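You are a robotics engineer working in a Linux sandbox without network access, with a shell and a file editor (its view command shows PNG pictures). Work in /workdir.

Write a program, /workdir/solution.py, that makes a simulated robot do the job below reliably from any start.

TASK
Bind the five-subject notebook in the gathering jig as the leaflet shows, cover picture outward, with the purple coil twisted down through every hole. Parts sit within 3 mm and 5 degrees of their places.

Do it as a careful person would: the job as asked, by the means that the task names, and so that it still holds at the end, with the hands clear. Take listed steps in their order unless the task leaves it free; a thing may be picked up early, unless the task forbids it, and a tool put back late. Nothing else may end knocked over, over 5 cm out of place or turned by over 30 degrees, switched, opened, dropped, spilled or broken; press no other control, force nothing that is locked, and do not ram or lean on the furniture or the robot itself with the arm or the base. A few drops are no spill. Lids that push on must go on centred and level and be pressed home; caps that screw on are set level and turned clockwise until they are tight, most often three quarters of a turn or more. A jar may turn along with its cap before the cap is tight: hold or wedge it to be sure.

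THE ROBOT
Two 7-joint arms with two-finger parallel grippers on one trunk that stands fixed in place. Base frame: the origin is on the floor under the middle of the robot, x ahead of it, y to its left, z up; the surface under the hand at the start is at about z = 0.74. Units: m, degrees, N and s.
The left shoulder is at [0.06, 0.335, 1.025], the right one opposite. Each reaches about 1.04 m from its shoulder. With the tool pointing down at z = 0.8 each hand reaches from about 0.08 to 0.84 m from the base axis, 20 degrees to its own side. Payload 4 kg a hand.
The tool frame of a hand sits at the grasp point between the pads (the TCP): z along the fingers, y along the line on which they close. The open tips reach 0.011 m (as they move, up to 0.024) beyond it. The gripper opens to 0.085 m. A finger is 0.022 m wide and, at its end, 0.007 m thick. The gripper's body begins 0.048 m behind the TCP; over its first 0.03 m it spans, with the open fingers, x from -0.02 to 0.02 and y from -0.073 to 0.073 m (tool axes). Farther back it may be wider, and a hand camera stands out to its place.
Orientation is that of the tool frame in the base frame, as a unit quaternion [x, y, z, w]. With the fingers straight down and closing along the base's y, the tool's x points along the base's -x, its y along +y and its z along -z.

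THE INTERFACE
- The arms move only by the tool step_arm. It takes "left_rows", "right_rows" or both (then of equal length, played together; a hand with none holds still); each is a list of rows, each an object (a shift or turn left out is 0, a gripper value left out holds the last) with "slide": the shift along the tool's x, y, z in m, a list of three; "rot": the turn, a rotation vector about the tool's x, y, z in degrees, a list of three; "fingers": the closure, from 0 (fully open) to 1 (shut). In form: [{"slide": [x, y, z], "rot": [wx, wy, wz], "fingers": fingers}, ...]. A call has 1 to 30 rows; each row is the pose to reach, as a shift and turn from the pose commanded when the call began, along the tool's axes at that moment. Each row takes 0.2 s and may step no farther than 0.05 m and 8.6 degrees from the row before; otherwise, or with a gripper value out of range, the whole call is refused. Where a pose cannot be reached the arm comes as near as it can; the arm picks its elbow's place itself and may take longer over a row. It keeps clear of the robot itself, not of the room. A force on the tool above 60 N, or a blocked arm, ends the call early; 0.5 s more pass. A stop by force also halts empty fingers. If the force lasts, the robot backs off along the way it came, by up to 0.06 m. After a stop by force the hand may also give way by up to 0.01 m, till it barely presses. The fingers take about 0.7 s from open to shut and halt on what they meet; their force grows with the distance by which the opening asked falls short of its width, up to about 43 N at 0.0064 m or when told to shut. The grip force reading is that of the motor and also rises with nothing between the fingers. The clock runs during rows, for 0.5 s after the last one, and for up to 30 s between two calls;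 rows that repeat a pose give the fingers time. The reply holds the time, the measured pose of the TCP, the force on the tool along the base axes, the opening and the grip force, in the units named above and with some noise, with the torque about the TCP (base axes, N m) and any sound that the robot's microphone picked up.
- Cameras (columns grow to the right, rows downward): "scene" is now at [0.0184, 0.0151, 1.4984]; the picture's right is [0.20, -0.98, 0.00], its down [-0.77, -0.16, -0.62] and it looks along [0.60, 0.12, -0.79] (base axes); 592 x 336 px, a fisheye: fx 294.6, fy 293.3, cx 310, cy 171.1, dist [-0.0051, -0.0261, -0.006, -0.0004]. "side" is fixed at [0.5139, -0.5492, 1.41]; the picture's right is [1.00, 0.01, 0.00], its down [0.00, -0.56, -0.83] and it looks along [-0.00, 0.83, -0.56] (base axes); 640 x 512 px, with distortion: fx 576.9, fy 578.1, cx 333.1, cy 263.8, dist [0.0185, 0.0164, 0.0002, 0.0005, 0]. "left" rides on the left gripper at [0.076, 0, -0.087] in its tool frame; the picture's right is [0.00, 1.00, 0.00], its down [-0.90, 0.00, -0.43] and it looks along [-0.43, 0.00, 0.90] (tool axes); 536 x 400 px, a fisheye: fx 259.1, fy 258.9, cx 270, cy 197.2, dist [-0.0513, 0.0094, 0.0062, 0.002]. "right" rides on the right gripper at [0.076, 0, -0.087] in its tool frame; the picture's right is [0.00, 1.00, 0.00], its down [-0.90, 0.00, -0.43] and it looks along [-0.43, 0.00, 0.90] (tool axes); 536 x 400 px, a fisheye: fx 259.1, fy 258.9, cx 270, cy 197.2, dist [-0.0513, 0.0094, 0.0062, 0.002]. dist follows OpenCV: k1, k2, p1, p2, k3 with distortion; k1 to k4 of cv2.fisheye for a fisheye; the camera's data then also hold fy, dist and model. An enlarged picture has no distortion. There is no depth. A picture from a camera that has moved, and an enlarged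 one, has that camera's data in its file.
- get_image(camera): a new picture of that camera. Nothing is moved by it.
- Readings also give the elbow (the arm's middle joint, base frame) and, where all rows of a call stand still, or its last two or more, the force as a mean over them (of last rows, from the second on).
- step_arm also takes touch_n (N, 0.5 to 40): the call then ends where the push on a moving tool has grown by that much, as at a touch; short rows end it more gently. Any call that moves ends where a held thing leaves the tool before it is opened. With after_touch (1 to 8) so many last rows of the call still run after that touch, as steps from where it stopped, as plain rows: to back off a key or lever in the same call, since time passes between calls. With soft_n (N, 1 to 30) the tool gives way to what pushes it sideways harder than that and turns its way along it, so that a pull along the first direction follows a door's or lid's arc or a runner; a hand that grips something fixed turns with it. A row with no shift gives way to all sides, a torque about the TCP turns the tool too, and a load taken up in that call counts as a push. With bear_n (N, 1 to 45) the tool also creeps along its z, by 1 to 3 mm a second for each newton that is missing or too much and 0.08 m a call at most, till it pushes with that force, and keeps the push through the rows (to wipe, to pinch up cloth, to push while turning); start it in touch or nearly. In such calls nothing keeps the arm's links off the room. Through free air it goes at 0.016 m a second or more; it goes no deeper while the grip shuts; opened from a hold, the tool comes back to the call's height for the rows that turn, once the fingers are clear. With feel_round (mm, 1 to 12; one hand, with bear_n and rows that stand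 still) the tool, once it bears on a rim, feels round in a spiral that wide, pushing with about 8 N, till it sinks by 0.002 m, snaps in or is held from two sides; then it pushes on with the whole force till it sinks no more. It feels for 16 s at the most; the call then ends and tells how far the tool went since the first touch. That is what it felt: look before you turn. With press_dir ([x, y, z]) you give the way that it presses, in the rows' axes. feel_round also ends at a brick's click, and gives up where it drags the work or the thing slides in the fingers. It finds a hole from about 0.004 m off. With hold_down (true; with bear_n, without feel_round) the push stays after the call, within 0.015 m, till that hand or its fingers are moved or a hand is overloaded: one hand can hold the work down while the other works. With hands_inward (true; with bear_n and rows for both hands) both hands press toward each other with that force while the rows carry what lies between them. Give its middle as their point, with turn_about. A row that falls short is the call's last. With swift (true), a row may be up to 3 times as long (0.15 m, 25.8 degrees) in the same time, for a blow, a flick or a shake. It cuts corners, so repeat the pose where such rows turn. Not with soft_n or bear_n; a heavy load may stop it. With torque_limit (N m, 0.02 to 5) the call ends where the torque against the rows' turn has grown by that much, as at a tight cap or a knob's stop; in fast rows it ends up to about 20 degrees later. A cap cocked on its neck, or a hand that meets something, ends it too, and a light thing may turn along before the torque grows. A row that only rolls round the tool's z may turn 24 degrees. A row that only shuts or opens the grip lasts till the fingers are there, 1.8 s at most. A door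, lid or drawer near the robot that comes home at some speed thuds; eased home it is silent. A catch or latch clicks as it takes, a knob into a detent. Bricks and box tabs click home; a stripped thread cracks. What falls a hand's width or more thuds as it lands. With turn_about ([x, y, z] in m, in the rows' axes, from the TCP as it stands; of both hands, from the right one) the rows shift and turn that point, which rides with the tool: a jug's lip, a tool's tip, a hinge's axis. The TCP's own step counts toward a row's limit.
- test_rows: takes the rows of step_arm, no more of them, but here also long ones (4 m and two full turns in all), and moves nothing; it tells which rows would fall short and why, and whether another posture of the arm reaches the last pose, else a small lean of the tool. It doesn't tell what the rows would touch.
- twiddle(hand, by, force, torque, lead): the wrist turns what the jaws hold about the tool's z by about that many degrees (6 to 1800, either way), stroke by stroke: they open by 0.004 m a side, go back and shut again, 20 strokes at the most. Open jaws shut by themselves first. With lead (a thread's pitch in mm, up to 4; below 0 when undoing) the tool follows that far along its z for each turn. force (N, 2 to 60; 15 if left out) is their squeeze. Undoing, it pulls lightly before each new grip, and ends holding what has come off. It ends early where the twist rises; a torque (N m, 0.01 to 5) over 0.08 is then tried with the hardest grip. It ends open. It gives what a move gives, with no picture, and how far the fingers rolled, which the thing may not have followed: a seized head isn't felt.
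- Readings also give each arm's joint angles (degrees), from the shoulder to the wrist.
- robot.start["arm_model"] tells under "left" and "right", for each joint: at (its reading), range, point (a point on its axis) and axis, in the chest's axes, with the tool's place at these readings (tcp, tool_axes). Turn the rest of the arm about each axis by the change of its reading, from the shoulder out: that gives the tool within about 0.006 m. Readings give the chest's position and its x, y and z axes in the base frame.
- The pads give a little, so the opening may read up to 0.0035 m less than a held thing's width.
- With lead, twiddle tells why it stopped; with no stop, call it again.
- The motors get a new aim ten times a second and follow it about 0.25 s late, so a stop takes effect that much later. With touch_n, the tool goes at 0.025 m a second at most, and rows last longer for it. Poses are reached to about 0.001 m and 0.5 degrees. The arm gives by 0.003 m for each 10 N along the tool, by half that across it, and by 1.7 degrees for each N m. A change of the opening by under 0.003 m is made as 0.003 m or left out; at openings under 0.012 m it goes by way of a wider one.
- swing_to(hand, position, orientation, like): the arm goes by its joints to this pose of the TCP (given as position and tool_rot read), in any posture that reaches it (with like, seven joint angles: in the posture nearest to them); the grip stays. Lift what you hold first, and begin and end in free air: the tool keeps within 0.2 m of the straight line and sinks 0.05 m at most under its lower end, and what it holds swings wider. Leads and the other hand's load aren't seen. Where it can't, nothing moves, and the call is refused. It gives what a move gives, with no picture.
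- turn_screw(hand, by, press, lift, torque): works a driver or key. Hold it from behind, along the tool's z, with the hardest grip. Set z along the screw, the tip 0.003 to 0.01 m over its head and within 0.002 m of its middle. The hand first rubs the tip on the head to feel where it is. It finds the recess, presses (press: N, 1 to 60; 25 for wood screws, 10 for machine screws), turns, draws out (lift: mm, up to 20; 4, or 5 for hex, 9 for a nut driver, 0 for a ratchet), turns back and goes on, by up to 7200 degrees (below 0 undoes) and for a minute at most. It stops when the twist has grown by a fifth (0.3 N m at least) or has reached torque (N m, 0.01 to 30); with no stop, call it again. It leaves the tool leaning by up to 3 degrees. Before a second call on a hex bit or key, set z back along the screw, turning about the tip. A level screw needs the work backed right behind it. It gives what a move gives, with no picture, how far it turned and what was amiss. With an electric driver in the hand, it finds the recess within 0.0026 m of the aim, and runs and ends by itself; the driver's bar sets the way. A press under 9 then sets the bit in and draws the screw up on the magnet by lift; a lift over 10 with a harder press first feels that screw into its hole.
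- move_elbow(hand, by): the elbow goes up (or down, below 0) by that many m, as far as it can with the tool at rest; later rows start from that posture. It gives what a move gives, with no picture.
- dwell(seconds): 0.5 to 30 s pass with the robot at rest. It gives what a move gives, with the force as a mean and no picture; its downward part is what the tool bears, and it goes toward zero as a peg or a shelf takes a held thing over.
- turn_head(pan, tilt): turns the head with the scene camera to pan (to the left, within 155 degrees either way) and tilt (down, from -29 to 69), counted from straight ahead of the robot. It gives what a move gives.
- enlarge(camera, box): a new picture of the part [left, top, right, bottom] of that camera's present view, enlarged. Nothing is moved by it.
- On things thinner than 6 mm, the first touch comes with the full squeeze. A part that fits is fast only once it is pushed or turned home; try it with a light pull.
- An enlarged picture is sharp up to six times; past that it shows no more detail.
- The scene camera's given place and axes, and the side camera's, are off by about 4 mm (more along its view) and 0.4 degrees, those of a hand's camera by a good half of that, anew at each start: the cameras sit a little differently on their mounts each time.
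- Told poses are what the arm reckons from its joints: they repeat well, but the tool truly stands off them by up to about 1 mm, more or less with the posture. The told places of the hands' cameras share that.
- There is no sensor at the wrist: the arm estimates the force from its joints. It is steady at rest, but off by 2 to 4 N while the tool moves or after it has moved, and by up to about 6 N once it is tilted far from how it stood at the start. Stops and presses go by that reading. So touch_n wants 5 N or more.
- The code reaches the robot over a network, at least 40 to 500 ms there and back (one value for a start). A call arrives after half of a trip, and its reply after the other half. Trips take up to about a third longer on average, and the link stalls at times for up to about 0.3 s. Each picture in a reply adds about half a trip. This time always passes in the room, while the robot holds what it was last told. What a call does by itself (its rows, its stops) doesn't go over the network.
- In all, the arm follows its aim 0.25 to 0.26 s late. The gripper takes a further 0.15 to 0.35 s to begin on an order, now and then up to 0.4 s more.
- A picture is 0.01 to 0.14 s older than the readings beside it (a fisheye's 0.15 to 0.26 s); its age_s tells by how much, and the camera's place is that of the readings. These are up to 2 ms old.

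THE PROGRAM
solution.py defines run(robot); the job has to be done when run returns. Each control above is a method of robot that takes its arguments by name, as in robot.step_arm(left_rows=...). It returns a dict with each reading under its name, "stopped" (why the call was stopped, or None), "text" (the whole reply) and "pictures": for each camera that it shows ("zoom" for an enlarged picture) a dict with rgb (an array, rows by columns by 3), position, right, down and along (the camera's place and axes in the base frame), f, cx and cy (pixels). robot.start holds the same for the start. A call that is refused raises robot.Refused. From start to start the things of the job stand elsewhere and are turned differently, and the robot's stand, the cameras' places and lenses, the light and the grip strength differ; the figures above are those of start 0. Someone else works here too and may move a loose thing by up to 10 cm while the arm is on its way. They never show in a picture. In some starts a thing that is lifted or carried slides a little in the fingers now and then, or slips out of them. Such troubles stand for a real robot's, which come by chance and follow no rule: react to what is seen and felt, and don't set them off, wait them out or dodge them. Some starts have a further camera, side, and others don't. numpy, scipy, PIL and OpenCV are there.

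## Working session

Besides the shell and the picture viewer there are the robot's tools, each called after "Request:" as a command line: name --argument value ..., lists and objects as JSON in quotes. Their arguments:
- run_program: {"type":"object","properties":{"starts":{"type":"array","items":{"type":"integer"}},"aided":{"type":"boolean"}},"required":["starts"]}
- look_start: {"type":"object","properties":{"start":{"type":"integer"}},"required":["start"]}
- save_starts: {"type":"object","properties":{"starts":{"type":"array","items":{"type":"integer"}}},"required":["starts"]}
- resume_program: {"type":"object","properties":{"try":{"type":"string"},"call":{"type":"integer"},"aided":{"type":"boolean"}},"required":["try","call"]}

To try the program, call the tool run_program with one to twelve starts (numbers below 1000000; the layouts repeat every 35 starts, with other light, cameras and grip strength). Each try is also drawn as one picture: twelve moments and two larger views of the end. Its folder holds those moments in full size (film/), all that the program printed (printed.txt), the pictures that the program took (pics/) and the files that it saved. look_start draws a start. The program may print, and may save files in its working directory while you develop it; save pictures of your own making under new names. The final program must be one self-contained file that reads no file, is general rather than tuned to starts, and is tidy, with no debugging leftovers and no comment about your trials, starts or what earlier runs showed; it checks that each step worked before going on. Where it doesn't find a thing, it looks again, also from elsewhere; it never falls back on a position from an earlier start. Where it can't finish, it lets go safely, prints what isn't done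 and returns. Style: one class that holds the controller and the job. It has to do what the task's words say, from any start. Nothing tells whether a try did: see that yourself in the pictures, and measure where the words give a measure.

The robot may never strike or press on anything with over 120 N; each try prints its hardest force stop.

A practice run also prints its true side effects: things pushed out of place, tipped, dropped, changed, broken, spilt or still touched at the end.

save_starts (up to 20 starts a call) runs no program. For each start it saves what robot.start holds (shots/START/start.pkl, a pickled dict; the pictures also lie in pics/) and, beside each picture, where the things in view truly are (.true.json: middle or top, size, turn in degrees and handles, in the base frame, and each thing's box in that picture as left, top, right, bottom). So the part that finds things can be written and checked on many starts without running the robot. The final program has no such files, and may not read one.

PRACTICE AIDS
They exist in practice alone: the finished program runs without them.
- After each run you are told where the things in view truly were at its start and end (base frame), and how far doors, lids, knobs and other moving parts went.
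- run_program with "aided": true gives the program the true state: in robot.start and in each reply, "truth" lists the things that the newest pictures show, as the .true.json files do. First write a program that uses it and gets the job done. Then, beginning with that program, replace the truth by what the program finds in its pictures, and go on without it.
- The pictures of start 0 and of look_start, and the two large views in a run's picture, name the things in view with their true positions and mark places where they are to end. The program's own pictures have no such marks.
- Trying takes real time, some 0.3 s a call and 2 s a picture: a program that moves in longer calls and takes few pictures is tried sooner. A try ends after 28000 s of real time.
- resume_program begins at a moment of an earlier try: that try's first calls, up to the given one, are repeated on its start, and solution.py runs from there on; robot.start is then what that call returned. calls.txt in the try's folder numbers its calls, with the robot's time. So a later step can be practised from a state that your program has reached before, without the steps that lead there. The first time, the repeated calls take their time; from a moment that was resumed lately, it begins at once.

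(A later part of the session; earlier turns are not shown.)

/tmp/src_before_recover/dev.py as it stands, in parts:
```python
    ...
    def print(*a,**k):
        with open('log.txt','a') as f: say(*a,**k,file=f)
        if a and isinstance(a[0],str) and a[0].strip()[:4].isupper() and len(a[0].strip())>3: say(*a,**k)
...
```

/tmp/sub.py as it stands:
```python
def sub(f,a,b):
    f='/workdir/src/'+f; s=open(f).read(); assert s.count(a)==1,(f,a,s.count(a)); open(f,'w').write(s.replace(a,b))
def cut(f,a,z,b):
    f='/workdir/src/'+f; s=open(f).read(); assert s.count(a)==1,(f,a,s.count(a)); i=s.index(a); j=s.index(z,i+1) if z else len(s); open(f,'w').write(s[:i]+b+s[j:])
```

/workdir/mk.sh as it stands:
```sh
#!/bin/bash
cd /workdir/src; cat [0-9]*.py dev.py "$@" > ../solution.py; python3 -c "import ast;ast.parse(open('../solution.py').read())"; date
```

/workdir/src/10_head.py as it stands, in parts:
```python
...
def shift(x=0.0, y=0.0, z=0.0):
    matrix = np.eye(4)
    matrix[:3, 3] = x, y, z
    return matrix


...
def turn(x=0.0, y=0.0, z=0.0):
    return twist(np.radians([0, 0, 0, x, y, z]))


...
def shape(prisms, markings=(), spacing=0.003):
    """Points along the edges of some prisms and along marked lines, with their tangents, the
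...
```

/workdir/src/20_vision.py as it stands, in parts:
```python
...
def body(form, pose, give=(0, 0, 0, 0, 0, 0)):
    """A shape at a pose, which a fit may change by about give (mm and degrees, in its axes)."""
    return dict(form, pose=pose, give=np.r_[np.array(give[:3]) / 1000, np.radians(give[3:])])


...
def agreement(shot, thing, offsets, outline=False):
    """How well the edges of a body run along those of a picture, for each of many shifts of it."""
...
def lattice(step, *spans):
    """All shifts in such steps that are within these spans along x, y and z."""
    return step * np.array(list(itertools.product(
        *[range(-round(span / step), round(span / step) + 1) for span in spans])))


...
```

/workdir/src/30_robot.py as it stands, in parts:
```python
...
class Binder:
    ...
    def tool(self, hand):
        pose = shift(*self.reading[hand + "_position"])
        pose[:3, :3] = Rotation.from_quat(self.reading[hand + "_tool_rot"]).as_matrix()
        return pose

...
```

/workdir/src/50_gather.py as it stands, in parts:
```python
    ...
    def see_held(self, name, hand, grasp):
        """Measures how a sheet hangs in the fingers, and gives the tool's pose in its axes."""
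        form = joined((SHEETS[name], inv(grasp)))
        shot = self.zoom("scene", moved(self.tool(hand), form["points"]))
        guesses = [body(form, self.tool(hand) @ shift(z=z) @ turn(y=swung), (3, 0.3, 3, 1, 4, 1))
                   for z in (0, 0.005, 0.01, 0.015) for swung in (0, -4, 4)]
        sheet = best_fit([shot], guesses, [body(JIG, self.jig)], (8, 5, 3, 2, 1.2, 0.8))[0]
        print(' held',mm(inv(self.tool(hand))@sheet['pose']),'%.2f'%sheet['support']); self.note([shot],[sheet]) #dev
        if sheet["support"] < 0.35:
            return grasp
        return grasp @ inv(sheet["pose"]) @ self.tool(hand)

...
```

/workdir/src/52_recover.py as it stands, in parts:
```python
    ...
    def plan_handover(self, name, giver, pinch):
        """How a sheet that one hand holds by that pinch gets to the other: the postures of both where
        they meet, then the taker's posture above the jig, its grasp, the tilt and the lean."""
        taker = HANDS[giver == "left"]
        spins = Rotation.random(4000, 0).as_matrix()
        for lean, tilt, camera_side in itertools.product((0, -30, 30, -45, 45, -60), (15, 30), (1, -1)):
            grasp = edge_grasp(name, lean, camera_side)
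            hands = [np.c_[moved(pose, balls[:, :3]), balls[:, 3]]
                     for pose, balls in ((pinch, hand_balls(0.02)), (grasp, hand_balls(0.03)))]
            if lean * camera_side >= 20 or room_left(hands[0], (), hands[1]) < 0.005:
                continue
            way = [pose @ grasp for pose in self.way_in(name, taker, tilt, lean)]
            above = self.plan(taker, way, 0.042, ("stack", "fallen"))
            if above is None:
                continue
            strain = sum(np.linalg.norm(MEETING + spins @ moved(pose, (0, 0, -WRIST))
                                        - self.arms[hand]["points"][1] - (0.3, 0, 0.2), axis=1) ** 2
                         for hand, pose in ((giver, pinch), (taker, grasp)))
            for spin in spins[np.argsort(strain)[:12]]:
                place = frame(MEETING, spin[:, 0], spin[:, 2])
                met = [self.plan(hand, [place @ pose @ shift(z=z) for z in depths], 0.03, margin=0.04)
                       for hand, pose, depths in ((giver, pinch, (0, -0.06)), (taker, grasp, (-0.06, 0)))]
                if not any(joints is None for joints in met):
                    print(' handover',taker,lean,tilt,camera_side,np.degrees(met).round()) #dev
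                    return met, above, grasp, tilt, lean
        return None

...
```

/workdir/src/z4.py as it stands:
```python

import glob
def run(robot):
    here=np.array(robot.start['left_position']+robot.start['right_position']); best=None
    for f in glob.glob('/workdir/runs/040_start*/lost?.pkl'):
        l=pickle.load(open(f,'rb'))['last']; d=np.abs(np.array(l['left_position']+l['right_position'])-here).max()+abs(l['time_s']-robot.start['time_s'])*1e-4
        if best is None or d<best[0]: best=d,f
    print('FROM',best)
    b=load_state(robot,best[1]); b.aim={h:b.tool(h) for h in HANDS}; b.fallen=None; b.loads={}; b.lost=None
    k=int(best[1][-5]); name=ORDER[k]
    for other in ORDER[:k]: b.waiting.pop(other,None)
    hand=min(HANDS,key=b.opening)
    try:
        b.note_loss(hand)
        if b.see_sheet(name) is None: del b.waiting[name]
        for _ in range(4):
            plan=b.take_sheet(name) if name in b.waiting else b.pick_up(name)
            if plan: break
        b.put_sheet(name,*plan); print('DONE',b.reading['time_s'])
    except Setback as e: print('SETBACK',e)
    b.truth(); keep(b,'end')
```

```bash
cd /workdir; cat runs/041_start176/log.txt; ls runs/041_start176 runs/041_start176/film
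```

```text
FROM (np.float64(0.00010000000000000026), '/workdir/runs/040_start176/lost5.pkl')
 find white None rack [1.58 3.43 0.01] 0.30 sheet [-0.01  1.54  0.   -0.01 -0.04  0.04] 0.02 True
   [n029 t341]
 marks [1.273, 0.009]
 marks [0.219, 0.006]
 fallen [0.578 0.033 0.806] 180 0.87
   [n030 t398]
   T b(-1.1 1.1 -0.5|0 79) p(-3.0 2.1 -0.8|0 79) p(-6.2 2.1 -0.4|0 79) p(-8.1 3.1 -0.7|0 79) p(-11.3 3.1 -0.2|0 79) p(-84.6 -156.9 -56.8|-14 180)
 options 379
 handover left 0 30 1 [[ 52. -10.  13. 120. -20.  11.  73.]
 [ 12. -17.  -4. 100. -26.  59. -77.]]
 pinch right 5.4 [-10.   0.   0.] [-0.001 -0.034  0.074] [ 0.55  0.82 -0.17] [-42.  81. -74. 132.  13. -34. 162.]
at 0.0 r 430.3 [0.5567, -0.0206, 0.8081] F [-0.4, -0.3, -1.1] T [0.12, -0.02, -0.29] w 0.0248 j7 150.8 
   [n031 t430]
pinched r 432.9 [0.5573, -0.02, 0.8127] F [0.8, -0.3, 4.0] T [0.69, -0.3, -0.17] w 0.0032 j7 150.7 
lifted r 438.6 [0.5569, -0.0211, 0.9784] F [-0.2, -1.0, 1.3] T [-0.01, 0.24, -0.14] w 0.0024 j7 143.1 
   T b(-1.1 1.1 -0.5|0 79) p(-3.0 2.1 -0.8|0 79) p(-6.2 2.1 -0.4|0 79) p(-8.1 3.1 -0.7|0 79) p(-11.3 3.1 -0.2|0 79) p(-113.4 -156.9 106.6|-13 170)
REFUSED swing right [ 10.  15. -27. 124.   2. -13. 107.] [ 52. -10.  13. 120. -20.  11.  73.]
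 held [-3.73  0.14 12.62 -0.63 -1.58  0.44] 0.78
   [n032 t447]
taken l 458.0 [0.4347, 0.0846, 1.1975] F [-2.2, -1.7, 0.1] T [0.58, -0.15, 0.73] w 0.0024 j7 -70.8 
giver r 458.0 [0.4322, -0.0052, 1.1734] F [1.2, 0.7, 2.4] T [-0.43, 0.4, -0.37] w 0.0024 j7 73.6 
   [n033 t458]
 held [-4.02  0.   15.66 -0.13 -2.02 -0.18] 0.28
   [n034 t476]
in 44.6 l 480.0 [0.67, 0.1916, 0.992] F [1.0, -1.2, 1.1] T [0.26, 0.32, -0.06] w 0.0024 j7 -101.4 stopped in row 8 (left hand): the force on the tool changed by as much as was asked; the commanded pose now lies on the row's line, as far along as the tool got
 held [-3.28  0.   15.06 -0.1  -2.62 -0.24] 0.29
   [n035 t482]
in 44.6 l 486.4 [0.6699, 0.1918, 0.992] F [0.5, -1.5, -0.3] T [0.22, 0.3, -0.12] w 0.0024 j7 -101.6 stopped in row 8 (left hand): the force on the tool changed by as much as was asked; the commanded pose now lies on the row's line, as far along as the tool got
 held [-1.14  0.01 15.94  0.24 -0.44  0.46] 0.27
   [n036 t488]
in 44.7 l 492.8 [0.6697, 0.1914, 0.9921] F [1.4, 0.5, 0.2] T [0.08, 0.47, 0.02] w 0.0024 j7 -101.6 stopped in row 8 (left hand): the force on the tool changed by as much as was asked; the commanded pose now lies on the row's line, as far along as the tool got
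   [n037 t498]
   T b(-1.1 1.1 -0.5|0 80) p(-3.0 2.1 -0.8|0 79) p(-6.2 2.1 -0.4|0 79) p(-8.1 3.1 -0.7|0 79) p(-10.3 3.1 -0.1|0 79) p(-11.0 96.1 -30.7|129 79)
   [n038 t502]
   T b(-1.1 1.1 -0.5|0 80) p(-3.0 2.1 -0.8|0 79) p(-6.2 2.1 -0.4|0 79) p(-8.1 3.1 -0.7|0 79) p(-10.3 3.1 -0.1|0 79) p(-11.0 96.1 -30.7|129 79)
   [n039 t502]
   T b(-1.1 1.1 -0.5|0 80) p(-3.0 2.1 -0.8|0 79) p(-6.2 2.1 -0.4|0 79) p(-8.1 3.1 -0.7|0 79) p(-10.3 3.1 -0.1|0 79) p(-11.0 96.1 -30.7|129 79)
SETBACK the white sheet is not seen in the pocket
   T b(-1.1 1.1 -0.5|0 80) p(-3.0 2.1 -0.8|0 79) p(-6.2 2.1 -0.4|0 79) p(-8.1 3.1 -0.7|0 79) p(-10.3 3.1 -0.1|0 79) p(-11.0 96.1 -30.7|129 79)
saved end 502.2
runs/041_start176:
calls.txt
end.pkl
end_log.pkl
film
film.png
log.txt
n029.jpg
n030.jpg
n031.jpg
n032.jpg
n033.jpg
n034.jpg
n035.jpg
n036.jpg
n037.jpg
n038.jpg
n039.jpg
pics
printed.txt
solution.py

runs/041_start176/film:
00_0s.png
01_24s.png
02_66s.png
03_95s.png
04_133s.png
05_177s.png
06_217s.png
07_273s.png
08_341s.png
09_427s.png
10_499s.png
11_505s.png
```

View /workdir/runs/041_start176/film.png

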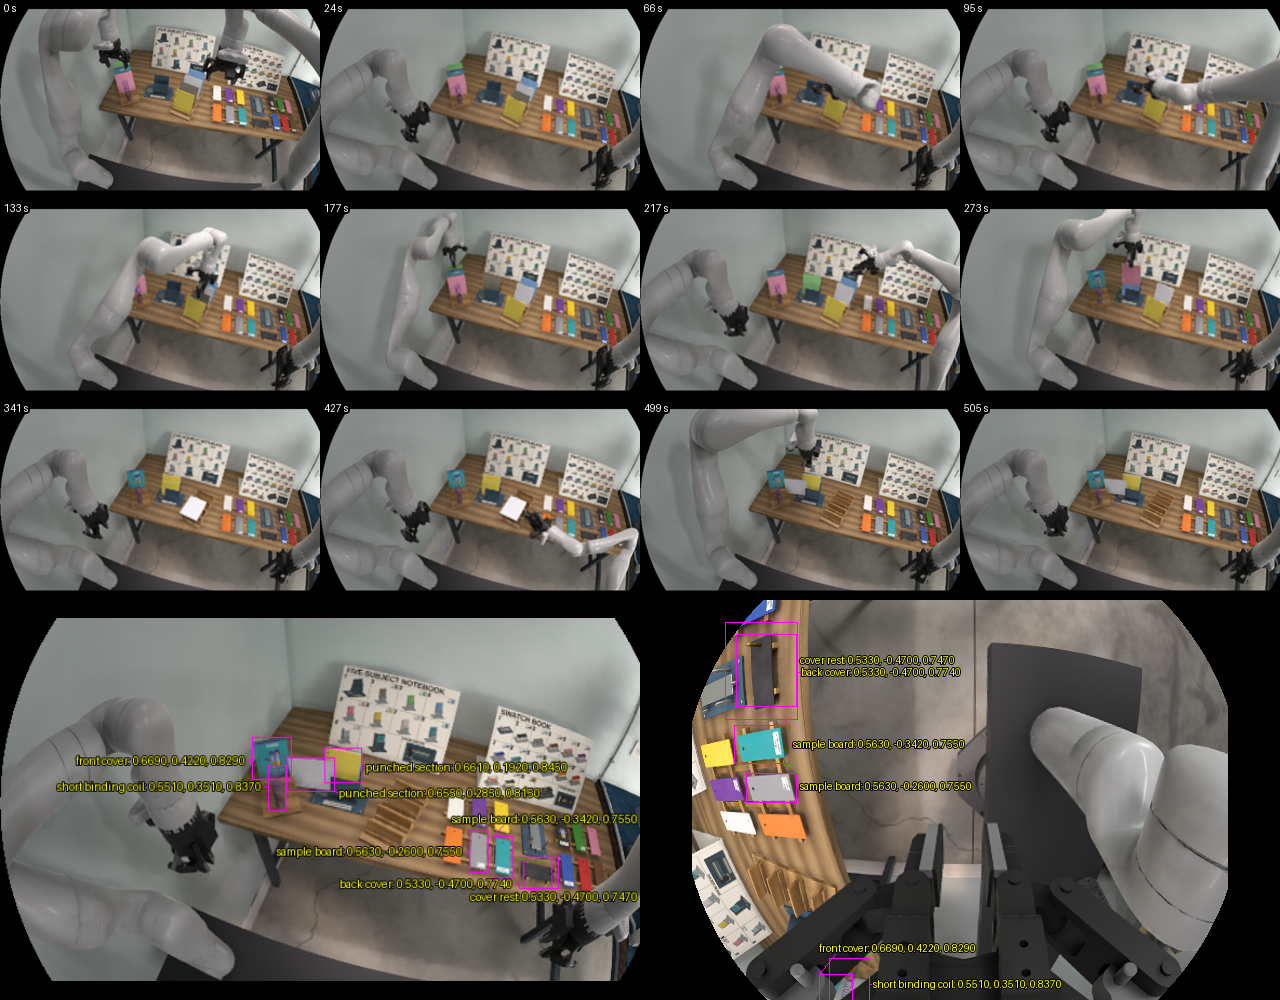

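```bash
cd /workdir; python3 - <<'EOF'
import cv2,numpy as np
ims=[cv2.imread(f'runs/041_start176/n0{k}.jpg') for k in (31,32,33,34,36)]
ims=[cv2.resize(i,(int(i.shape[1]*480/i.shape[0]),480)) for i in ims]
print([i.shape for i in ims])
r1=np.concatenate(ims[:2],1); r2=np.concatenate(ims[2:],1)
W=max(r1.shape[1],r2.shape[1]); cv2.imwrite('v/a.png',np.concatenate([np.pad(r,((0,0),(0,W-r.shape[1]),(0,0))) for r in (r1,r2)],0))
EOF
tail -45 runs/041_start176/calls.txt | cut -c1-150
```

```text
[(480, 914, 3), (480, 480, 3), (480, 480, 3), (480, 480, 3), (480, 480, 3)]
170 426.9 s step_arm
171 430.3 s step_arm
172 430.6 s enlarge
173 431.1 s get_image
174 432.9 s step_arm
175 435.8 s step_arm
176 438.6 s step_arm
177 438.9 s get_image
178 443.2 s swing_to
179 445.5 s swing_to
180 447.4 s swing_to
181 447.8 s enlarge
182 449.9 s step_arm
183 452.3 s swing_to
184 453.7 s step_arm
185 456.4 s step_arm
186 458.0 s step_arm
187 458.3 s enlarge
188 459.9 s step_arm
189 461.8 s step_arm
190 470.7 s swing_to
191 473.8 s swing_to
192 475.6 s step_arm
193 476.0 s enlarge
194 477.5 s step_arm
195 480.0 s step_arm
196 482.1 s step_arm
197 482.4 s enlarge
198 483.9 s step_arm
199 486.4 s step_arm
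200 488.4 s step_arm
201 488.8 s enlarge
202 490.4 s step_arm
203 492.8 s step_arm
204 494.2 s step_arm
205 495.8 s step_arm
206 497.9 s step_arm
207 498.2 s enlarge
208 498.8 s get_image
209 502.2 s swing_to
210 502.5 s enlarge
211 503.1 s get_image
212 503.6 s enlarge
213 504.3 s get_image
214 504.8 s get_image
```

View /workdir/v/a.png

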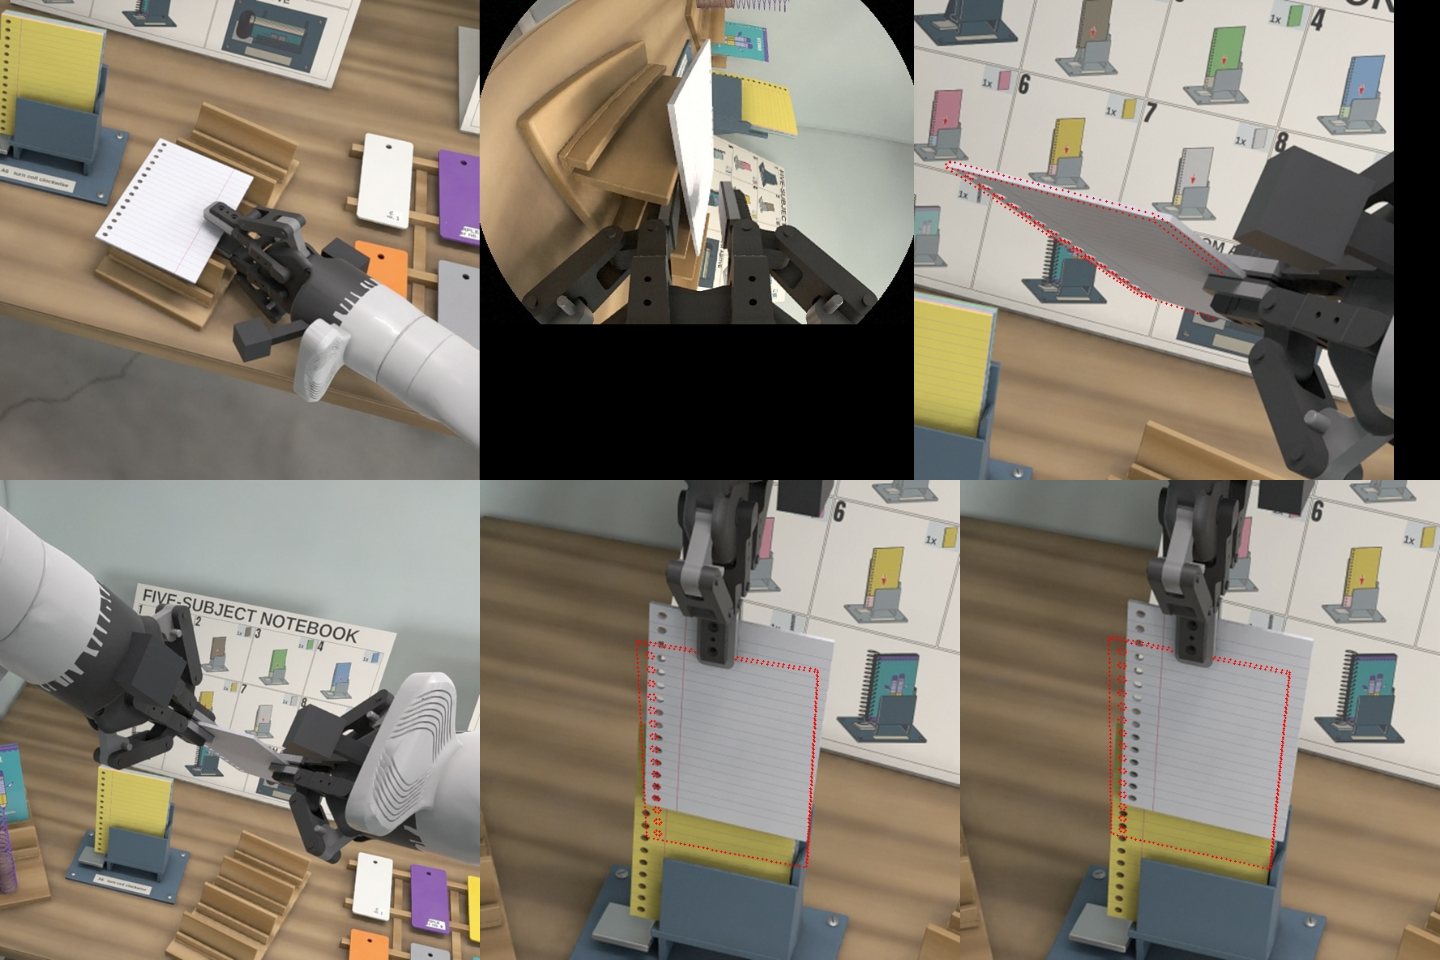

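```bash
cd /workdir; cat > /tmp/e2.py <<'EOF'
exec(open('/tmp/sub.py').read())
sub('52_recover.py','''        spins = Rotation.random(4000, 0).as_matrix()
''','''        spins = Rotation.random(8000, 0).as_matrix()
        spins = spins[np.abs(spins[:, :, 0] @ self.lens["scene"]["along"]) > 0.6]    # in plain view
''')
sub('50_gather.py','''        guesses = [body(form, self.tool(hand) @ shift(z=z) @ turn(y=swung), (3, 0.3, 3, 1, 4, 1))
                   for z in (0, 0.005, 0.01, 0.015) for swung in (0, -4, 4)]
''','''        offsets, guesses = lattice(0.001, 0.015, 0, 0.018) @ self.tool(hand)[:3, :3].T, []
        for swung in (0, -3, 3, -6, 6, -10, 10):
            pose = self.tool(hand) @ turn(y=swung)
            best = offsets[agreement(shot, body(form, pose), offsets).argmax()]
            guesses += [body(form, start, (3, 0.3, 3, 1, 4, 1)) for start in (pose, shift(*best) @ pose)]
''')
EOF
python3 /tmp/e2.py; ./mk.sh z4.py; grep -h ' held' runs/039*/log.txt | awk '{print}' | sort -k1 | head -0; cat runs/039*/log.txt runs/036*/log.txt | grep ' held' | sed 's/[][]/ /g' | awk '{printf "%s %s %s %s | ", $2,$4,$6,$8}' | fold -w 200
```

```text
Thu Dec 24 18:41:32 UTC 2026
-0.29 0.69 -0.28 0.91 | 0.99 -0.71 -0.05 0.95 | 0.14 -0.94 -0.18 0.97 | 2.44 -0.77 0.1 0.94 | 0.3 -0.41 -0.17 0.90 | 1.18 -1.2 -0.05 0.88 | 1.79 -0.13 0.22 0.85 | -1.56 -1.04 -0.12 0.88 | -0.58 -1.2 0
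.28 0.88 | -0.01 -2.5 -0.23 0.83 | 0.27 -0.73 0.03 0.90 | -0.31 -0.77 -0.09 0.89 | 0.23 -1.33 -0.21 0.89 | -1.04 -0.11 -0.08 0.93 | -0.18 -0.78 0.16 0.91 | 1.01 -0.01 0.12 0.94 | -0.45 -1.63 0.19 0.95
 | 1.28 -1.16 0.11 0.94 | -1.38 -0.5 0.33 0.90 | -1.09 -2.23 0.22 0.95 | -0.83 -0.02 0.36 0.83 | -0.64 -0.64 0.17 0.89 | 1.86 0.78 0. 0.91 | -0.72 -1.32 -0.3 0.97 | 1.84 -1.14 0.33 0.92 | 0.24 -0.74 0
.68 0.88 | 2.34 0.17 0.08 0.88 | 2.45 -0.98 0.2 0.90 | -0.03 1.61 0.07 0.76 | -2.03 -2.48 -0.11 0.92 | -0.75 -2.19 -0.26 0.93 | -0.71 -2.4 0.17 0.90 | -0.95 -2.14 0.18 0.89 | 0.36 -3.38 0.17 0.91 | 1.
71 -2.01 0.09 0.86 | -0.33 -2.47 0.06 0.86 | -1.05 4.32 -0.1 0.84 | -0.74 -0.82 0.04 0.81 | 1.61 -2.44 -0.02 0.82 | -0.12 -1.87 0.03 0.85 | 0.25 -1.31 0.15 0.80 | -1.24 -0.82 0.2 0.88 | -0.26 -1.08 -0
.03 0.79 | l 0.6165, 1.0179 -0.1, | -0.49 -1.26 -0.14 0.83 | 0.4 -1.79 -0.04 0.88 | l 0.5008, 0.9585 0.7, | -0.31 -1.47 -0.04 0.80 | -1.24 -0.09 -0.11 0.83 | 0.16 -1.81 0.15 0.83 | 2.06 -0.25 0.01 0.8
5 | -0.45 0.06 0.22 0.90 | 0.19 -0.94 -0.12 0.96 | -0.85 -1.03 -0.16 0.91 | 1.19 -1.12 -0.2 0.91 | -0.39 -0.64 -0.07 0.93 | 0.28 -0.93 -0.05 0.89 | 2.02 0.2 -0.18 0.83 | sweep in 12 hand): | -0.68 0.3
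5 -0.33 0.91 | -0.83 -0.64 -0.26 0.93 | l 0.6756, 0.9995 0.5, | -1.68 -1.68 0.29 0.93 | -0.78 -1.33 0.02 0.86 | -0.72 -0.59 0.2 0.78 | l 0.6096, 1.0754 0.0, | 1.02 -0.54 -0.29 0.86 | 2.26 -1.44 -0.25 
0.85 | -0.2 -2.81 -0.26 0.85 | 3.47 -2.02 -0.1 0.78 | 0.04 -2.4 0.12 0.85 | 0.74 -3.05 -0.04 0.81 | 0.94 -0.86 -0.17 0.81 | -0.93 -0.38 0.25 0.86 | 0.32 -0.34 -0.13 0.88 | -0.9 -1.53 0.41 0.83 | 0.82 
-0.48 -0.02 0.76 | -0.3 -0.61 0.24 0.79 | -0.73 -0.65 0.32 0.77 | -0.36 -0.12 0.18 0.90 | -1.38 -0.28 -0. 0.77 | 1.25 0.9 -0.1 0.93 | -1.72 -2.08 -0.16 0.95 | -1.68 -0.93 0.37 0.91 | -0.02 -0.11 0.05 
0.88 | -2.56 -1.67 -0.16 0.81 | -2. 0.2 0.12 0.81 | -1.2 -0.46 -0.27 0.87 | -0.73 -1.33 0.09 0.85 | -1.17 -0.8 -0.01 0.84 | 1.66 -1.71 -0.28 0.84 | -1.22 -0.84 -0.05 0.90 | -0.46 3.31 0.11 0.83 | -0.8
1 2.42 0.01 0.89 | -1.26 0.36 -0.31 0.92 | -1.55 -0.5 -0.05 0.98 | -1.03 1.48 0. 0.94 | -0. -0.93 -0.11 0.95 | -1.45 -0.24 -0.02 0.94 | -1.94 4.3 0.18 0.93 | -1.01 -0.04 -0.15 0.86 | 0.05 0.01 -0.22 0
.82 | 0.15 -0. -0.2 0.78 | 0.18 -0.57 -0.29 0.73 | 0.9 -0.07 -0.07 0.77 | -0.65 -0.48 -0.12 0.79 | 0.93 -0.86 0.09 0.79 | 3.11 0.16 0.03 0.88 | 0.7 0.08 -0.47 0.89 | 0.78 0.4 0.29 0.87 | 0.19 -0.34 0.
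 0.88 | 2.42 -0.19 0.07 0.88 | 0.23 -0.34 0.27 0.86 | -0.62 0.38 -0.12 0.91 | 1.11 -0.78 0.06 0.91 | -1.84 -0.94 0.02 0.83 | -0.11 -0.5 -0.27 0.83 | -1.09 0.28 0.34 0.75 | -1.08 -0.52 0.16 0.83 | 0.12
 1.3 -0.03 0.84 | -0.48 -0.77 -0.04 0.80 | -0.01 -0.05 0.05 0.82 | -1.76 -0.48 -0.04 0.76 | -2.65 -1.19 0.23 0.91 | -0.75 -0.51 -0.3 0.91 | 0.47 -0.41 0.02 0.90 | -0.56 -0.44 0.02 0.86 | -0.37 -1.2 -0
.09 0.93 | 2.55 1.14 0.25 0.82 | sweep in 4 hand): | -0.08 -0.57 -0.39 0.86 | 0.1 -1.6 -0.25 0.91 | -0.65 -2.47 0.14 0.95 | 1.2 -1.26 -0.13 0.91 | -0.44 -2.18 0.06 0.90 | -0.59 -2.09 0.06 0.88 | -0.82
 -0.87 -0.2 0.88 | -0.77 -0.79 -0.09 0.89 | -0.05 2.27 0.44 0.91 | -1.06 -0.83 0.08 0.89 | 1.22 4.21 -0.02 0.89 | -1.38 0.84 0.04 0.86 | -0.27 -0.37 0.13 0.87 | l 0.6107, 0.9749 -1.2, | -0.89 2.97 -0.
01 0.88 | -0.96 2.28 0.2 0.76 | -0.07 9.71 0.02 0.80 | 0.29 1.66 -0.17 0.68 | 1.85 -1.14 0.03 0.73 | -1.36 -0.96 0.09 0.83 | 0.49 -1.2 -0.15 0.76 | -0.19 -0.35 -0.09 0.84 | 0.38 -0.14 0.09 0.93 | 0.33
 -0.39 -0.12 0.95 | -0.71 -1.35 -0.03 0.96 | -1.1 -0.76 -0.03 0.94 | 0.29 -0.39 0.14 0.91 | 1.04 0.56 -0.24 0.87 | -0.71 0.37 -0.15 0.90 | 
```

Request:
resume_program --try "040_start176" --call 147 --aided true

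```text
start 176: the program ran to its end; ended at 495 s after 53 calls; force stops 0; side effects: none; picture: runs/042_start176/film.png
truly, at the start (base frame, m): back board middle [0.597, 0.011, 0.829], turned -106.0 degrees; punched section middle [0.722, 0.453, 0.829], turned -59.0 degrees; punched section middle [0.716, -0.023, 0.829], turned -106.0 degrees; punched section middle [0.616, 0.39, 0.829], turned -59.0 degrees; punched section middle [0.537, 0.028, 0.829], turned -106.0 degrees; punched section middle [0.656, -0.006, 0.829], turned -106.0 degrees; front cover middle [0.669, 0.422, 0.829], turned -59.0 degrees; short binding coil middle [0.551, 0.351, 0.837], turned -59.0 degrees; collating rack middle [0.634, 0.401, 0.78], turned -59.0 degrees; sample board middle [0.563, -0.178, 0.755], turned -90.0 degrees; sample board middle [0.563, -0.26, 0.755], turned -90.0 degrees; collating rack middle [0.617, 0.005, 0.77], turned -106.0 degrees; drying rack middle [0.641, -0.26, 0.747], turned -90.0 degrees; sample board middle [0.563, -0.342, 0.755], turned -91.0 degrees
truly, at the end (base frame, m): back board middle [0.67, 0.19, 0.843], turned -90.0 degrees; punched section middle [0.668, 0.191, 0.843], turned -90.0 degrees; punched section middle [0.666, 0.191, 0.844], turned -90.0 degrees; punched section middle [0.663, 0.192, 0.844], turned -90.0 degrees; punched section middle [0.661, 0.192, 0.845], turned -90.0 degrees; punched section middle [0.658, 0.192, 0.845], turned -90.0 degrees; front cover middle [0.669, 0.422, 0.829], turned -59.0 degrees; short binding coil middle [0.551, 0.351, 0.837], turned -59.0 degrees; collating rack middle [0.634, 0.401, 0.78], turned -59.0 degrees; collating rack middle [0.617, 0.005, 0.77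], turned -106.0 degrees; leaflet middle [0.97, 0.089, 0.873], turned -95.0 degrees; back cover middle [0.533, -0.47, 0.774], turned 180.0 degrees; sample board middle [0.563, -0.342, 0.755], turned -91.0 degrees; cover rest middle [0.533, -0.47, 0.747], turned -90.0 degrees; sample board middle [0.563, -0.26, 0.755], turned -90.0 degrees
FROM (np.float64(0.00010000000000000026), '/workdir/runs/040_start176/lost5.pkl')
DONE 493.7
```

Request:
resume_program --try "040_start177" --call 94 --aided true

```text
start 177: the program ran to its end; ended at 331 s after 40 calls; force stops 0; side effects: nb blue is still touched; picture: runs/043_start177/film.png
truly, at the start (base frame, m): back board middle [0.661, -0.08, 0.829], turned -105.0 degrees; punched section middle [0.713, 0.353, 0.829], turned -96.0 degrees; punched section middle [0.78, -0.111, 0.829], turned -105.0 degrees; punched section middle [0.59, 0.366, 0.829], turned -96.0 degrees; punched section middle [0.6, -0.064, 0.829], turned -105.0 degrees; punched section middle [0.72, -0.095, 0.829], turned -105.0 degrees; front cover middle [0.651, 0.359, 0.829], turned -96.0 degrees; short binding coil middle [0.514, 0.374, 0.837], turned -96.0 degrees; collating rack middle [0.611, 0.364, 0.78], turned -96.0 degrees; sample board middle [0.563, -0.228, 0.755], turned -90.0 degrees; sample board middle [0.563, -0.31, 0.755], turned -90.0 degrees; sample board middle [0.563, -0.392, 0.755], turned -91.0 degrees; drying rack middle [0.641, -0.31, 0.747], turned -90.0 degrees; collating rack middle [0.681, -0.085, 0.77], turned -105.0 degrees
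truly, at the end (base frame, m): back board middle [0.67, 0.14, 0.843], turned -90.0 degrees; punched section middle [0.668, 0.143, 0.843], turned -90.0 degrees; punched section middle [0.438, -0.041, 1.093], turned -54.0 degrees; punched section middle [0.59, 0.366, 0.829], turned -96.0 degrees; punched section middle [0.6, -0.064, 0.829], turned -105.0 degrees; punched section middle [0.72, -0.095, 0.829], turned -105.0 degrees; front cover middle [0.651, 0.359, 0.829], turned -96.0 degrees; short binding coil middle [0.514, 0.374, 0.837], turned -96.0 degrees; sample board middle [0.563, -0.228, 0.755], turned -90.0 degrees; sample board middle [0.563, -0.31, 0.755], turned -90.0 degrees; collating rack middle [0.681, -0.085, 0.77], turned -105.0 degrees
FROM (np.float64(0.00019999999999999185), '/workdir/runs/040_start177/lost2.pkl')
REFUSED swing right [  0. -22.   0. 129.   0.  73. -90.] [ -49.   52.  -33.  135.  -74.   77. -101.]
REFUSED swing right [-23.  15. -15. 132. -37.  75. -95.] [ -49.   52.  -33.  135.  -74.   77. -101.]
REFUSED swing right [-35.  33. -22. 134. -56.  77. -97.] [ -49.   52.  -33.  135.  -74.   77. -101.]
SETBACK the right arm was stopped on its way
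```

Request:
resume_program --try "040_start178" --call 175 --aided true

```text
start 178: the program ran to its end; ended at 505 s after 52 calls; force stops 0; side effects: none; picture: runs/044_start178/film.png
truly, at the start (base frame, m): back board middle [0.607, -0.021, 0.829], turned -90.0 degrees; punched section middle [0.688, 0.379, 0.829], turned -95.0 degrees; punched section middle [0.731, -0.022, 0.829], turned -90.0 degrees; punched section middle [0.564, 0.389, 0.829], turned -95.0 degrees; punched section middle [0.545, -0.021, 0.829], turned -90.0 degrees; punched section middle [0.669, -0.022, 0.829], turned -90.0 degrees; front cover middle [0.626, 0.384, 0.829], turned -95.0 degrees; short binding coil middle [0.489, 0.395, 0.837], turned -95.0 degrees; sample board middle [0.513, -0.178, 0.755], turned -90.0 degrees; sample board middle [0.513, -0.26, 0.755], turned -90.0 degrees; collating rack middle [0.628, -0.022, 0.77], turned -90.0 degrees; drying rack middle [0.591, -0.26, 0.747], turned -90.0 degrees; sample board middle [0.669, -0.178, 0.755], turned -91.0 degrees; sample board middle [0.513, -0.342, 0.755], turned -91.0 degrees; collating rack middle [0.585, 0.387, 0.78], turned -95.0 degrees; sample board middle [0.669, -0.26, 0.755], turned -89.0 degrees
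truly, at the end (base frame, m): back board middle [0.62, 0.191, 0.843], turned -90.0 degrees; punched section middle [0.618, 0.19, 0.843], turned -90.0 degrees; punched section middle [0.615, 0.189, 0.844], turned -90.0 degrees; punched section middle [0.613, 0.189, 0.844], turned -90.0 degrees; punched section middle [0.611, 0.189, 0.845], turned -90.0 degrees; punched section middle [0.489, 0.082, 0.749], turned -27.0 degrees; front cover middle [0.735, 0.384, 0.776], turned -95.0 degrees; short binding coil middle [0.489, 0.395, 0.837], turned -95.0 degrees; sample board middle [0.513, -0.342, 0.755], turned -91.0 degrees; back cover middle [0.483, -0.47, 0.774], turned 180.0 degrees; sample board middle [0.513, -0.26, 0.755], turned -90.0 degrees; cover rest middle [0.483, -0.47, 0.747], turned -90.0 degrees; sample board middle [0.513, -0.178, 0.755], turned -90.0 degrees
FROM (np.float64(0.00030000000000002247), '/workdir/runs/040_start178/lost6.pkl')
SETBACK the cover sheet has fallen and was not found
```

Request:
resume_program --try "040_start179" --call 147 --aided true

```text
start 179: the program ran to its end; ended at 502 s after 51 calls; force stops 0; side effects: none; picture: runs/045_start179/film.png
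truly, at the start (base frame, m): back board middle [0.632, -0.105, 0.829], turned -93.0 degrees; punched section middle [0.716, 0.315, 0.829], turned -107.0 degrees; punched section middle [0.756, -0.111, 0.829], turned -93.0 degrees; punched section middle [0.598, 0.352, 0.829], turned -107.0 degrees; punched section middle [0.57, -0.102, 0.829], turned -93.0 degrees; punched section middle [0.694, -0.108, 0.829], turned -93.0 degrees; front cover middle [0.657, 0.334, 0.829], turned -107.0 degrees; short binding coil middle [0.525, 0.375, 0.837], turned -108.0 degrees; sample board middle [0.513, -0.228, 0.755], turned -90.0 degrees; sample board middle [0.513, -0.31, 0.755], turned -90.0 degrees; sample board middle [0.513, -0.392, 0.755], turned -91.0 degrees; drying rack middle [0.591, -0.31, 0.747], turned -90.0 degrees; collating rack middle [0.653, -0.106, 0.77], turned -93.0 degrees; sample board middle [0.669, -0.228, 0.755], turned -91.0 degrees; sample board middle [0.669, -0.31, 0.755], turned -89.0 degrees
truly, at the end (base frame, m): back board middle [0.62, 0.142, 0.843], turned -90.0 degrees; punched section middle [0.618, 0.14, 0.843], turned -90.0 degrees; punched section middle [0.615, 0.142, 0.844], turned -90.0 degrees; punched section middle [0.613, 0.141, 0.844], turned -90.0 degrees; punched section middle [0.611, 0.142, 0.845], turned -90.0 degrees; punched section middle [0.608, 0.14, 0.845], turned -90.0 degrees; front cover middle [0.657, 0.334, 0.829], turned -107.0 degrees; short binding coil middle [0.525, 0.375, 0.837], turned -108.0 degrees; collating rack middle [0.618, 0.346, 0.78], turned -107.0 degrees; leaflet middle [0.904, 0.218, 0.873], turned -93.0 degrees; collating rack middle [0.653, -0.106, 0.77], turned -93.0 degrees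; sample board middle [0.513, -0.31, 0.755], turned -90.0 degrees; sample board middle [0.513, -0.392, 0.755], turned -91.0 degrees; sample board middle [0.513, -0.228, 0.755], turned -90.0 degrees; back cover middle [0.483, -0.52, 0.774], turned 180.0 degrees; cover rest middle [0.483, -0.52, 0.747], turned -90.0 degrees
FROM (np.float64(0.000300000000000078), '/workdir/runs/040_start179/lost5.pkl')
DONE 500.3
```

Request:
resume_program --try "040_start182" --call 121 --aided true

```text
start 182: the program ran to its end; ended at 395 s after 52 calls; force stops 0; side effects: none; picture: runs/046_start182/film.png
truly, at the start (base frame, m): back board middle [0.483, -0.037, 0.829], turned -89.0 degrees; punched section middle [0.69, 0.301, 0.829], turned -102.0 degrees; punched section middle [0.607, -0.035, 0.829], turned -89.0 degrees; punched section middle [0.569, 0.327, 0.829], turned -102.0 degrees; punched section middle [0.421, -0.037, 0.829], turned -89.0 degrees; punched section middle [0.545, -0.036, 0.829], turned -89.0 degrees; front cover middle [0.63, 0.314, 0.829], turned -102.0 degrees; short binding coil middle [0.494, 0.342, 0.837], turned -102.0 degrees; collating rack middle [0.59, 0.322, 0.78], turned -102.0 degrees; collating rack middle [0.504, -0.036, 0.77], turned -89.0 degrees; sample board middle [0.463, -0.228, 0.755], turned -90.0 degrees; sample board middle [0.619, -0.228, 0.755], turned -91.0 degrees; sample board middle [0.463, -0.31, 0.755], turned -90.0 degrees; drying rack middle [0.541, -0.31, 0.747], turned -90.0 degrees
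truly, at the end (base frame, m): back board middle [0.568, 0.141, 0.843], turned -90.0 degrees; punched section middle [0.566, 0.142, 0.844], turned -90.0 degrees; punched section middle [0.569, -0.032, 0.834], turned -89.0 degrees; punched section middle [0.564, 0.143, 0.844], turned -90.0 degrees; punched section middle [0.421, -0.037, 0.829], turned -89.0 degrees; punched section middle [0.536, -0.036, 0.83], turned -89.0 degrees; front cover middle [0.63, 0.314, 0.829], turned -102.0 degrees; short binding coil middle [0.495, 0.343, 0.837], turned -102.0 degrees; collating rack middle [0.59, 0.322, 0.78], turned -102.0 degrees; collating rack middle [0.504, -0.036, 0.77], turned -89.0 degrees; sample board middle [0.463, -0.31, 0.755], turned -90.0 degrees; sample board middle [0.463, -0.392, 0.755], turned -91.0 degrees; sample board middle [0.463, -0.228, 0.755], turned -90.0 degrees; leaflet middle [0.865, 0.056, 0.873], turned -95.0 degrees; back cover middle [0.433, -0.52, 0.774], turned 180.0 degrees; cover rest middle [0.433, -0.52, 0.747], turned -90.0 degrees
FROM (np.float64(0.00029999999999996696), '/workdir/runs/040_start182/lost3.pkl')
DONE 394.0
```

```bash
cd /workdir; for r in 043_start177 044_start178 045_start179 046_start182; do echo == $r; cut -c1-220 runs/$r/log.txt; done; python3 - <<'EOF'
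import cv2,numpy as np,glob
ims=[cv2.imread(f) for f in sorted(glob.glob('runs/044_start178/n0*.jpg'))[1:]]
ims=[cv2.resize(i,(1600,int(i.shape[0]*1600/i.shape[1]))) for i in ims]
cv2.imwrite('v/a.png',np.concatenate(ims,0))
EOF
```

```text
== 043_start177
FROM (np.float64(0.00019999999999999185), '/workdir/runs/040_start177/lost2.pkl')
 find blue None rack [-0.12 -0.05 -0.03] 0.73 sheet [ 0.01  0.24  0.01 -0.02  0.12  0.01] 0.31 False
   [n016 t243]
 marks [0.446, -0.005]
 marks [0.005, 0.04]
 fallen [ 0.823 -0.108  0.778] 30 0.77
   [n017 t282]
   T b(-1.1 1.1 -0.5|0 80) p(-3.0 4.1 -0.8|0 80) p(160.9 -245.9 -37.9|-15 30)
 options 74
 handover right -45 15 1 [[  -1.   25.   -6.  112.  -79.   80.   42.]
 [ -49.   52.  -33.  135.  -74.   77. -101.]]
 pinch left 6.5 [10.  0. -0.] [-0.001  0.034  0.074] [ 0.25 -0.84 -0.47] [ -1.  68. -28.  42. -40.  52. 154.]
at 0.0 l 308.9 [0.8256, -0.0544, 0.791] F [0.9, 2.5, -1.5] T [-0.26, -0.27, -0.15] w 0.0248 j7 161.8 
   [n018 t309]
pinched l 310.6 [0.8287, -0.0546, 0.7985] F [0.8, 1.7, 4.5] T [-0.88, -0.58, -0.03] w 0.0032 j7 163.5 
lifted l 315.9 [0.8264, -0.0547, 0.9609] F [0.8, 0.8, -1.7] T [-0.13, -0.35, -0.12] w 0.0025 j7 146.9 
   T b(-1.1 1.1 -0.5|0 80) p(-3.0 4.1 -0.8|0 80) p(130.9 -245.9 126.4|-19 37)
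 held [-2.14 -0.1  -0.18  0.08  0.49  0.29] 0.99
   [n019 t324]
REFUSED swing right [  0. -22.   0. 129.   0.  73. -90.] [ -49.   52.  -33.  135.  -74.   77. -101.]
REFUSED swing right [-23.  15. -15. 132. -37.  75. -95.] [ -49.   52.  -33.  135.  -74.   77. -101.]
REFUSED swing right [-35.  33. -22. 134. -56.  77. -97.] [ -49.   52.  -33.  135.  -74.   77. -101.]
SETBACK the right arm was stopped on its way
   T b(-1.1 1.1 -0.5|0 80) p(-3.0 4.1 -0.8|0 80) p(-273.0 -179.9 205.4|36 166)
saved end 330.5
== 044_start178
FROM (np.float64(0.00030000000000002247), '/workdir/runs/040_start178/lost6.pkl')
 find cover None rack [0.49 0.62 0.08] 0.42 sheet [ 0.02  1.    0.02 -0.04  0.86  0.58] 0.17 True
   [n033 t365]
 marks [0.067, -0.017]
 marks [-0.944, 0.943]
 fallen [0.859 0.333 0.788] 144 0.46
   [n034 t404]
   T b(-1.1 2.1 -0.5|0 79) p(-3.0 1.1 -0.8|0 79) p(-6.2 0.1 -0.4|0 79) p(-8.1 0.1 -0.7|0 79) p(-10.3 0.1 -0.1|0 79) p(-113.8 -106.9 -115.8|63 172) f(123.8 195.1 -46.5|-5 29)
 marks [0.126, -0.13]
 marks [-0.889, 0.888]
 fallen [0.838 0.332 0.809] 123 0.3
   [n035 t449]
   T b(-1.1 2.1 -0.5|0 79) p(-3.0 1.1 -0.8|0 79) p(-6.2 0.1 -0.4|0 79) p(-8.1 0.1 -0.7|0 79) p(-10.3 0.1 -0.1|0 79) p(-113.8 -106.9 -115.8|63 172) f(123.8 195.1 -46.5|-5 29)
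 marks [-0.009, -0.01]
 marks [0.969, -0.969]
 fallen [0.597 0.574 0.781] 138 0.25
   [n036 t501]
   T b(-1.1 2.1 -0.5|0 79) p(-3.0 1.1 -0.8|0 79) p(-6.2 0.1 -0.4|0 79) p(-8.1 0.1 -0.7|0 79) p(-10.3 0.1 -0.1|0 79) p(-113.8 -106.9 -115.8|63 172) f(123.8 195.1 -46.5|-5 29)
SETBACK the cover sheet has fallen and was not found
   T b(-1.1 2.1 -0.5|0 79) p(-3.0 1.1 -0.8|0 79) p(-6.2 0.1 -0.4|0 79) p(-8.1 0.1 -0.7|0 79) p(-10.3 0.1 -0.1|0 79) p(-113.8 -106.9 -115.8|63 172) f(123.8 195.1 -46.5|-5 29)
saved end 500.7
== 045_start179
FROM (np.float64(0.000300000000000078), '/workdir/runs/040_start179/lost5.pkl')
 find white None rack [-6.41 -0.07 -0.16] 0.39 sheet [ 0.01 -0.25  0.    0.01 -0.22 -0.17] 0.15 True
   [n029 t370]
 marks [1.148, -0.006]
 marks [0.004, 0.198]
 fallen [ 0.734 -0.15   0.801] 0 0.88
   [n030 t413]
   T b(-1.1 3.1 -0.5|0 80) p(-3.0 1.1 -0.8|0 80) p(-6.2 3.1 -0.4|0 80) p(-8.1 2.1 -0.7|0 80) p(-10.3 3.1 -0.1|0 80) p(119.3 -287.9 -20.9|-16 0)
 options 82
 handover left 30 15 -1 [[-24.  27. -35.  97. -60.  66. 112.]
 [-16.  20. -20.  64. -45.  94.  83.]]
 pinch right 12.0 [30. -0. -0.] [-0.001 -0.034  0.018] [ 0.24  0.83 -0.5 ] [-33.  48. -29.  83. -46.  59.  24.]
at 0.0 r 437.1 [0.6649, -0.1879, 0.8147] F [-0.1, -0.6, -1.7] T [0.46, -0.29, -0.12] w 0.025 j7 39.0 
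   [n031 t437]
pinched r 439.6 [0.6651, -0.1876, 0.8157] F [-1.3, -0.5, 0.1] T [0.8, -0.39, -0.24] w 0.0094 j7 39.1 
lifted r 445.2 [0.6649, -0.1882, 0.9847] F [0.6, -0.8, -3.4] T [0.66, -0.19, -0.2] w 0.0023 j7 21.4 
   T b(-1.1 3.1 -0.5|0 80) p(-3.0 1.1 -0.8|0 80) p(-6.2 3.1 -0.4|0 80) p(-8.1 2.1 -0.7|0 80) p(-10.3 3.1 -0.1|0 80) p(93.1 -291.9 127.8|-16 30)
 held [-0.54  0.05  2.92 -0.6   0.55 -0.1 ] 0.93
   [n032 t451]
taken l 469.2 [0.5014, 0.0683, 1.2351] F [0.8, 2.8, -0.5] T [-0.43, -0.07, -0.03] w 0.0023 j7 84.1 
giver r 469.2 [0.4983, -0.0474, 1.138] F [-0.2, -0.9, -2.5] T [0.59, -0.24, 0.0] w 0.0023 j7 112.1 
   [n033 t469]
 held [ 1.07  0.14 -0.51 -0.12 -0.09 -0.08] 0.82
   [n034 t489]
in 0.0 l 494.8 [0.6228, 0.153, 0.9475] F [-0.7, 0.9, -0.8] T [-0.2, -0.14, 0.08] w 0.0023 j7 89.0 
 stack [-0.28  0.59  0.39  0.16 -0.68  0.28] 0.96 [-0.16 -0.   -0.01]
   [n035 t500]
   T b(-1.1 3.1 -0.5|0 80) p(-3.0 1.1 -0.8|0 80) p(-6.2 3.1 -0.4|0 80) p(-8.1 2.1 -0.7|0 80) p(-10.3 3.1 -0.1|0 80) p(-13.2 1.1 -0.6|0 80)
DONE 500.3
   T b(-1.1 3.1 -0.5|0 80) p(-3.0 1.1 -0.8|0 80) p(-6.2 3.1 -0.4|0 80) p(-8.1 2.1 -0.7|0 80) p(-10.3 3.1 -0.1|0 80) p(-13.2 1.1 -0.6|0 80)
saved end 500.3
== 046_start182
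FROM (np.float64(0.00029999999999996696), '/workdir/runs/040_start182/lost3.pkl')
 find pink None rack [-0.17 -0.67 -0.08] 0.55 sheet [-0.   -0.12  0.01 -0.01  0.27  0.49] 0.20 False
   [n019 t280]
 marks [0.079, 0.019]
 marks [0.006, 0.022]
 fallen [0.525 0.344 0.826] 101 0.81
   [n020 t314]
   T b(-2.1 2.1 -0.7|0 77) p(-4.2 3.1 -0.0|0 77) p(-0.5 -170.9 -9.5|1 112) p(-43.2 206.1 -26.2|-16 101) p(-32.3 -174.9 -19.2|1 87)
 options 162
 handover left 30 15 -1 [[ -2.  19. -19.  72. -41.  77.  79.]
 [-16.  20. -20.  64. -45.  94.  83.]]
 pinch right -7.4 [ 0. -0. -0.] [-0.001 -0.034  0.093] [ 0.32  0.88 -0.34] [  5.  60. -68. 103. -20. -24.  84.]
at 0.0 r 340.0 [0.5033, 0.2912, 0.852] F [-1.1, -3.5, -1.3] T [0.17, -0.23, -0.17] w 0.0251 j7 83.9 
   [n021 t340]
pinched r 341.4 [0.5034, 0.2911, 0.8522] F [-1.3, -3.5, -1.2] T [0.15, -0.21, -0.18] w 0.0023 j7 83.9 
lifted r 346.4 [0.5025, 0.2911, 1.0225] F [1.7, -3.9, -3.7] T [0.45, -0.15, 0.05] w 0.0023 j7 81.0 
   T b(-2.1 2.1 -0.7|0 77) p(-4.2 3.1 -0.0|0 77) p(-0.5 -170.9 -9.5|1 112) p(-72.8 206.1 141.2|-16 101) p(-32.3 -174.9 -19.2|1 87)
 held [ 0.75 -0.01  1.85 -0.68  0.18 -0.08] 0.94
   [n022 t352]
taken l 368.5 [0.5005, 0.0686, 1.2346] F [-1.4, 1.5, -0.7] T [-0.29, -0.2, -0.04] w 0.0023 j7 84.9 
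giver r 368.5 [0.4987, -0.0158, 1.2146] F [-0.4, -1.6, -1.5] T [0.29, 0.07, -0.21] w 0.0023 j7 78.4 
   [n023 t368]
 held [-0.2   0.09  1.54  0.77 -0.05  0.48] 0.80
   [n024 t384]
in 0.0 l 389.9 [0.5628, 0.1539, 0.9311] F [-1.1, 0.8, -0.6] T [-0.17, -0.1, -0.04] w 0.0023 j7 95.6 
 stack [-0.31  4.94  0.41  0.51  0.18  0.83] 0.80 [ 0.2  -0.01  0.01]
   [n025 t394]
   T b(-3.0 2.1 -0.8|0 77) p(-5.2 3.1 -0.2|0 77) p(-0.5 -170.9 -9.5|1 112) p(-7.2 4.1 -0.5|0 77) p(-32.3 -174.9 -19.2|1 87)
DONE 394.0
   T b(-3.0 2.1 -0.8|0 77) p(-5.2 3.1 -0.2|0 77) p(-0.5 -170.9 -9.5|1 112) p(-7.2 4.1 -0.5|0 77) p(-32.3 -174.9 -19.2|1 87)
saved end 394.0
```

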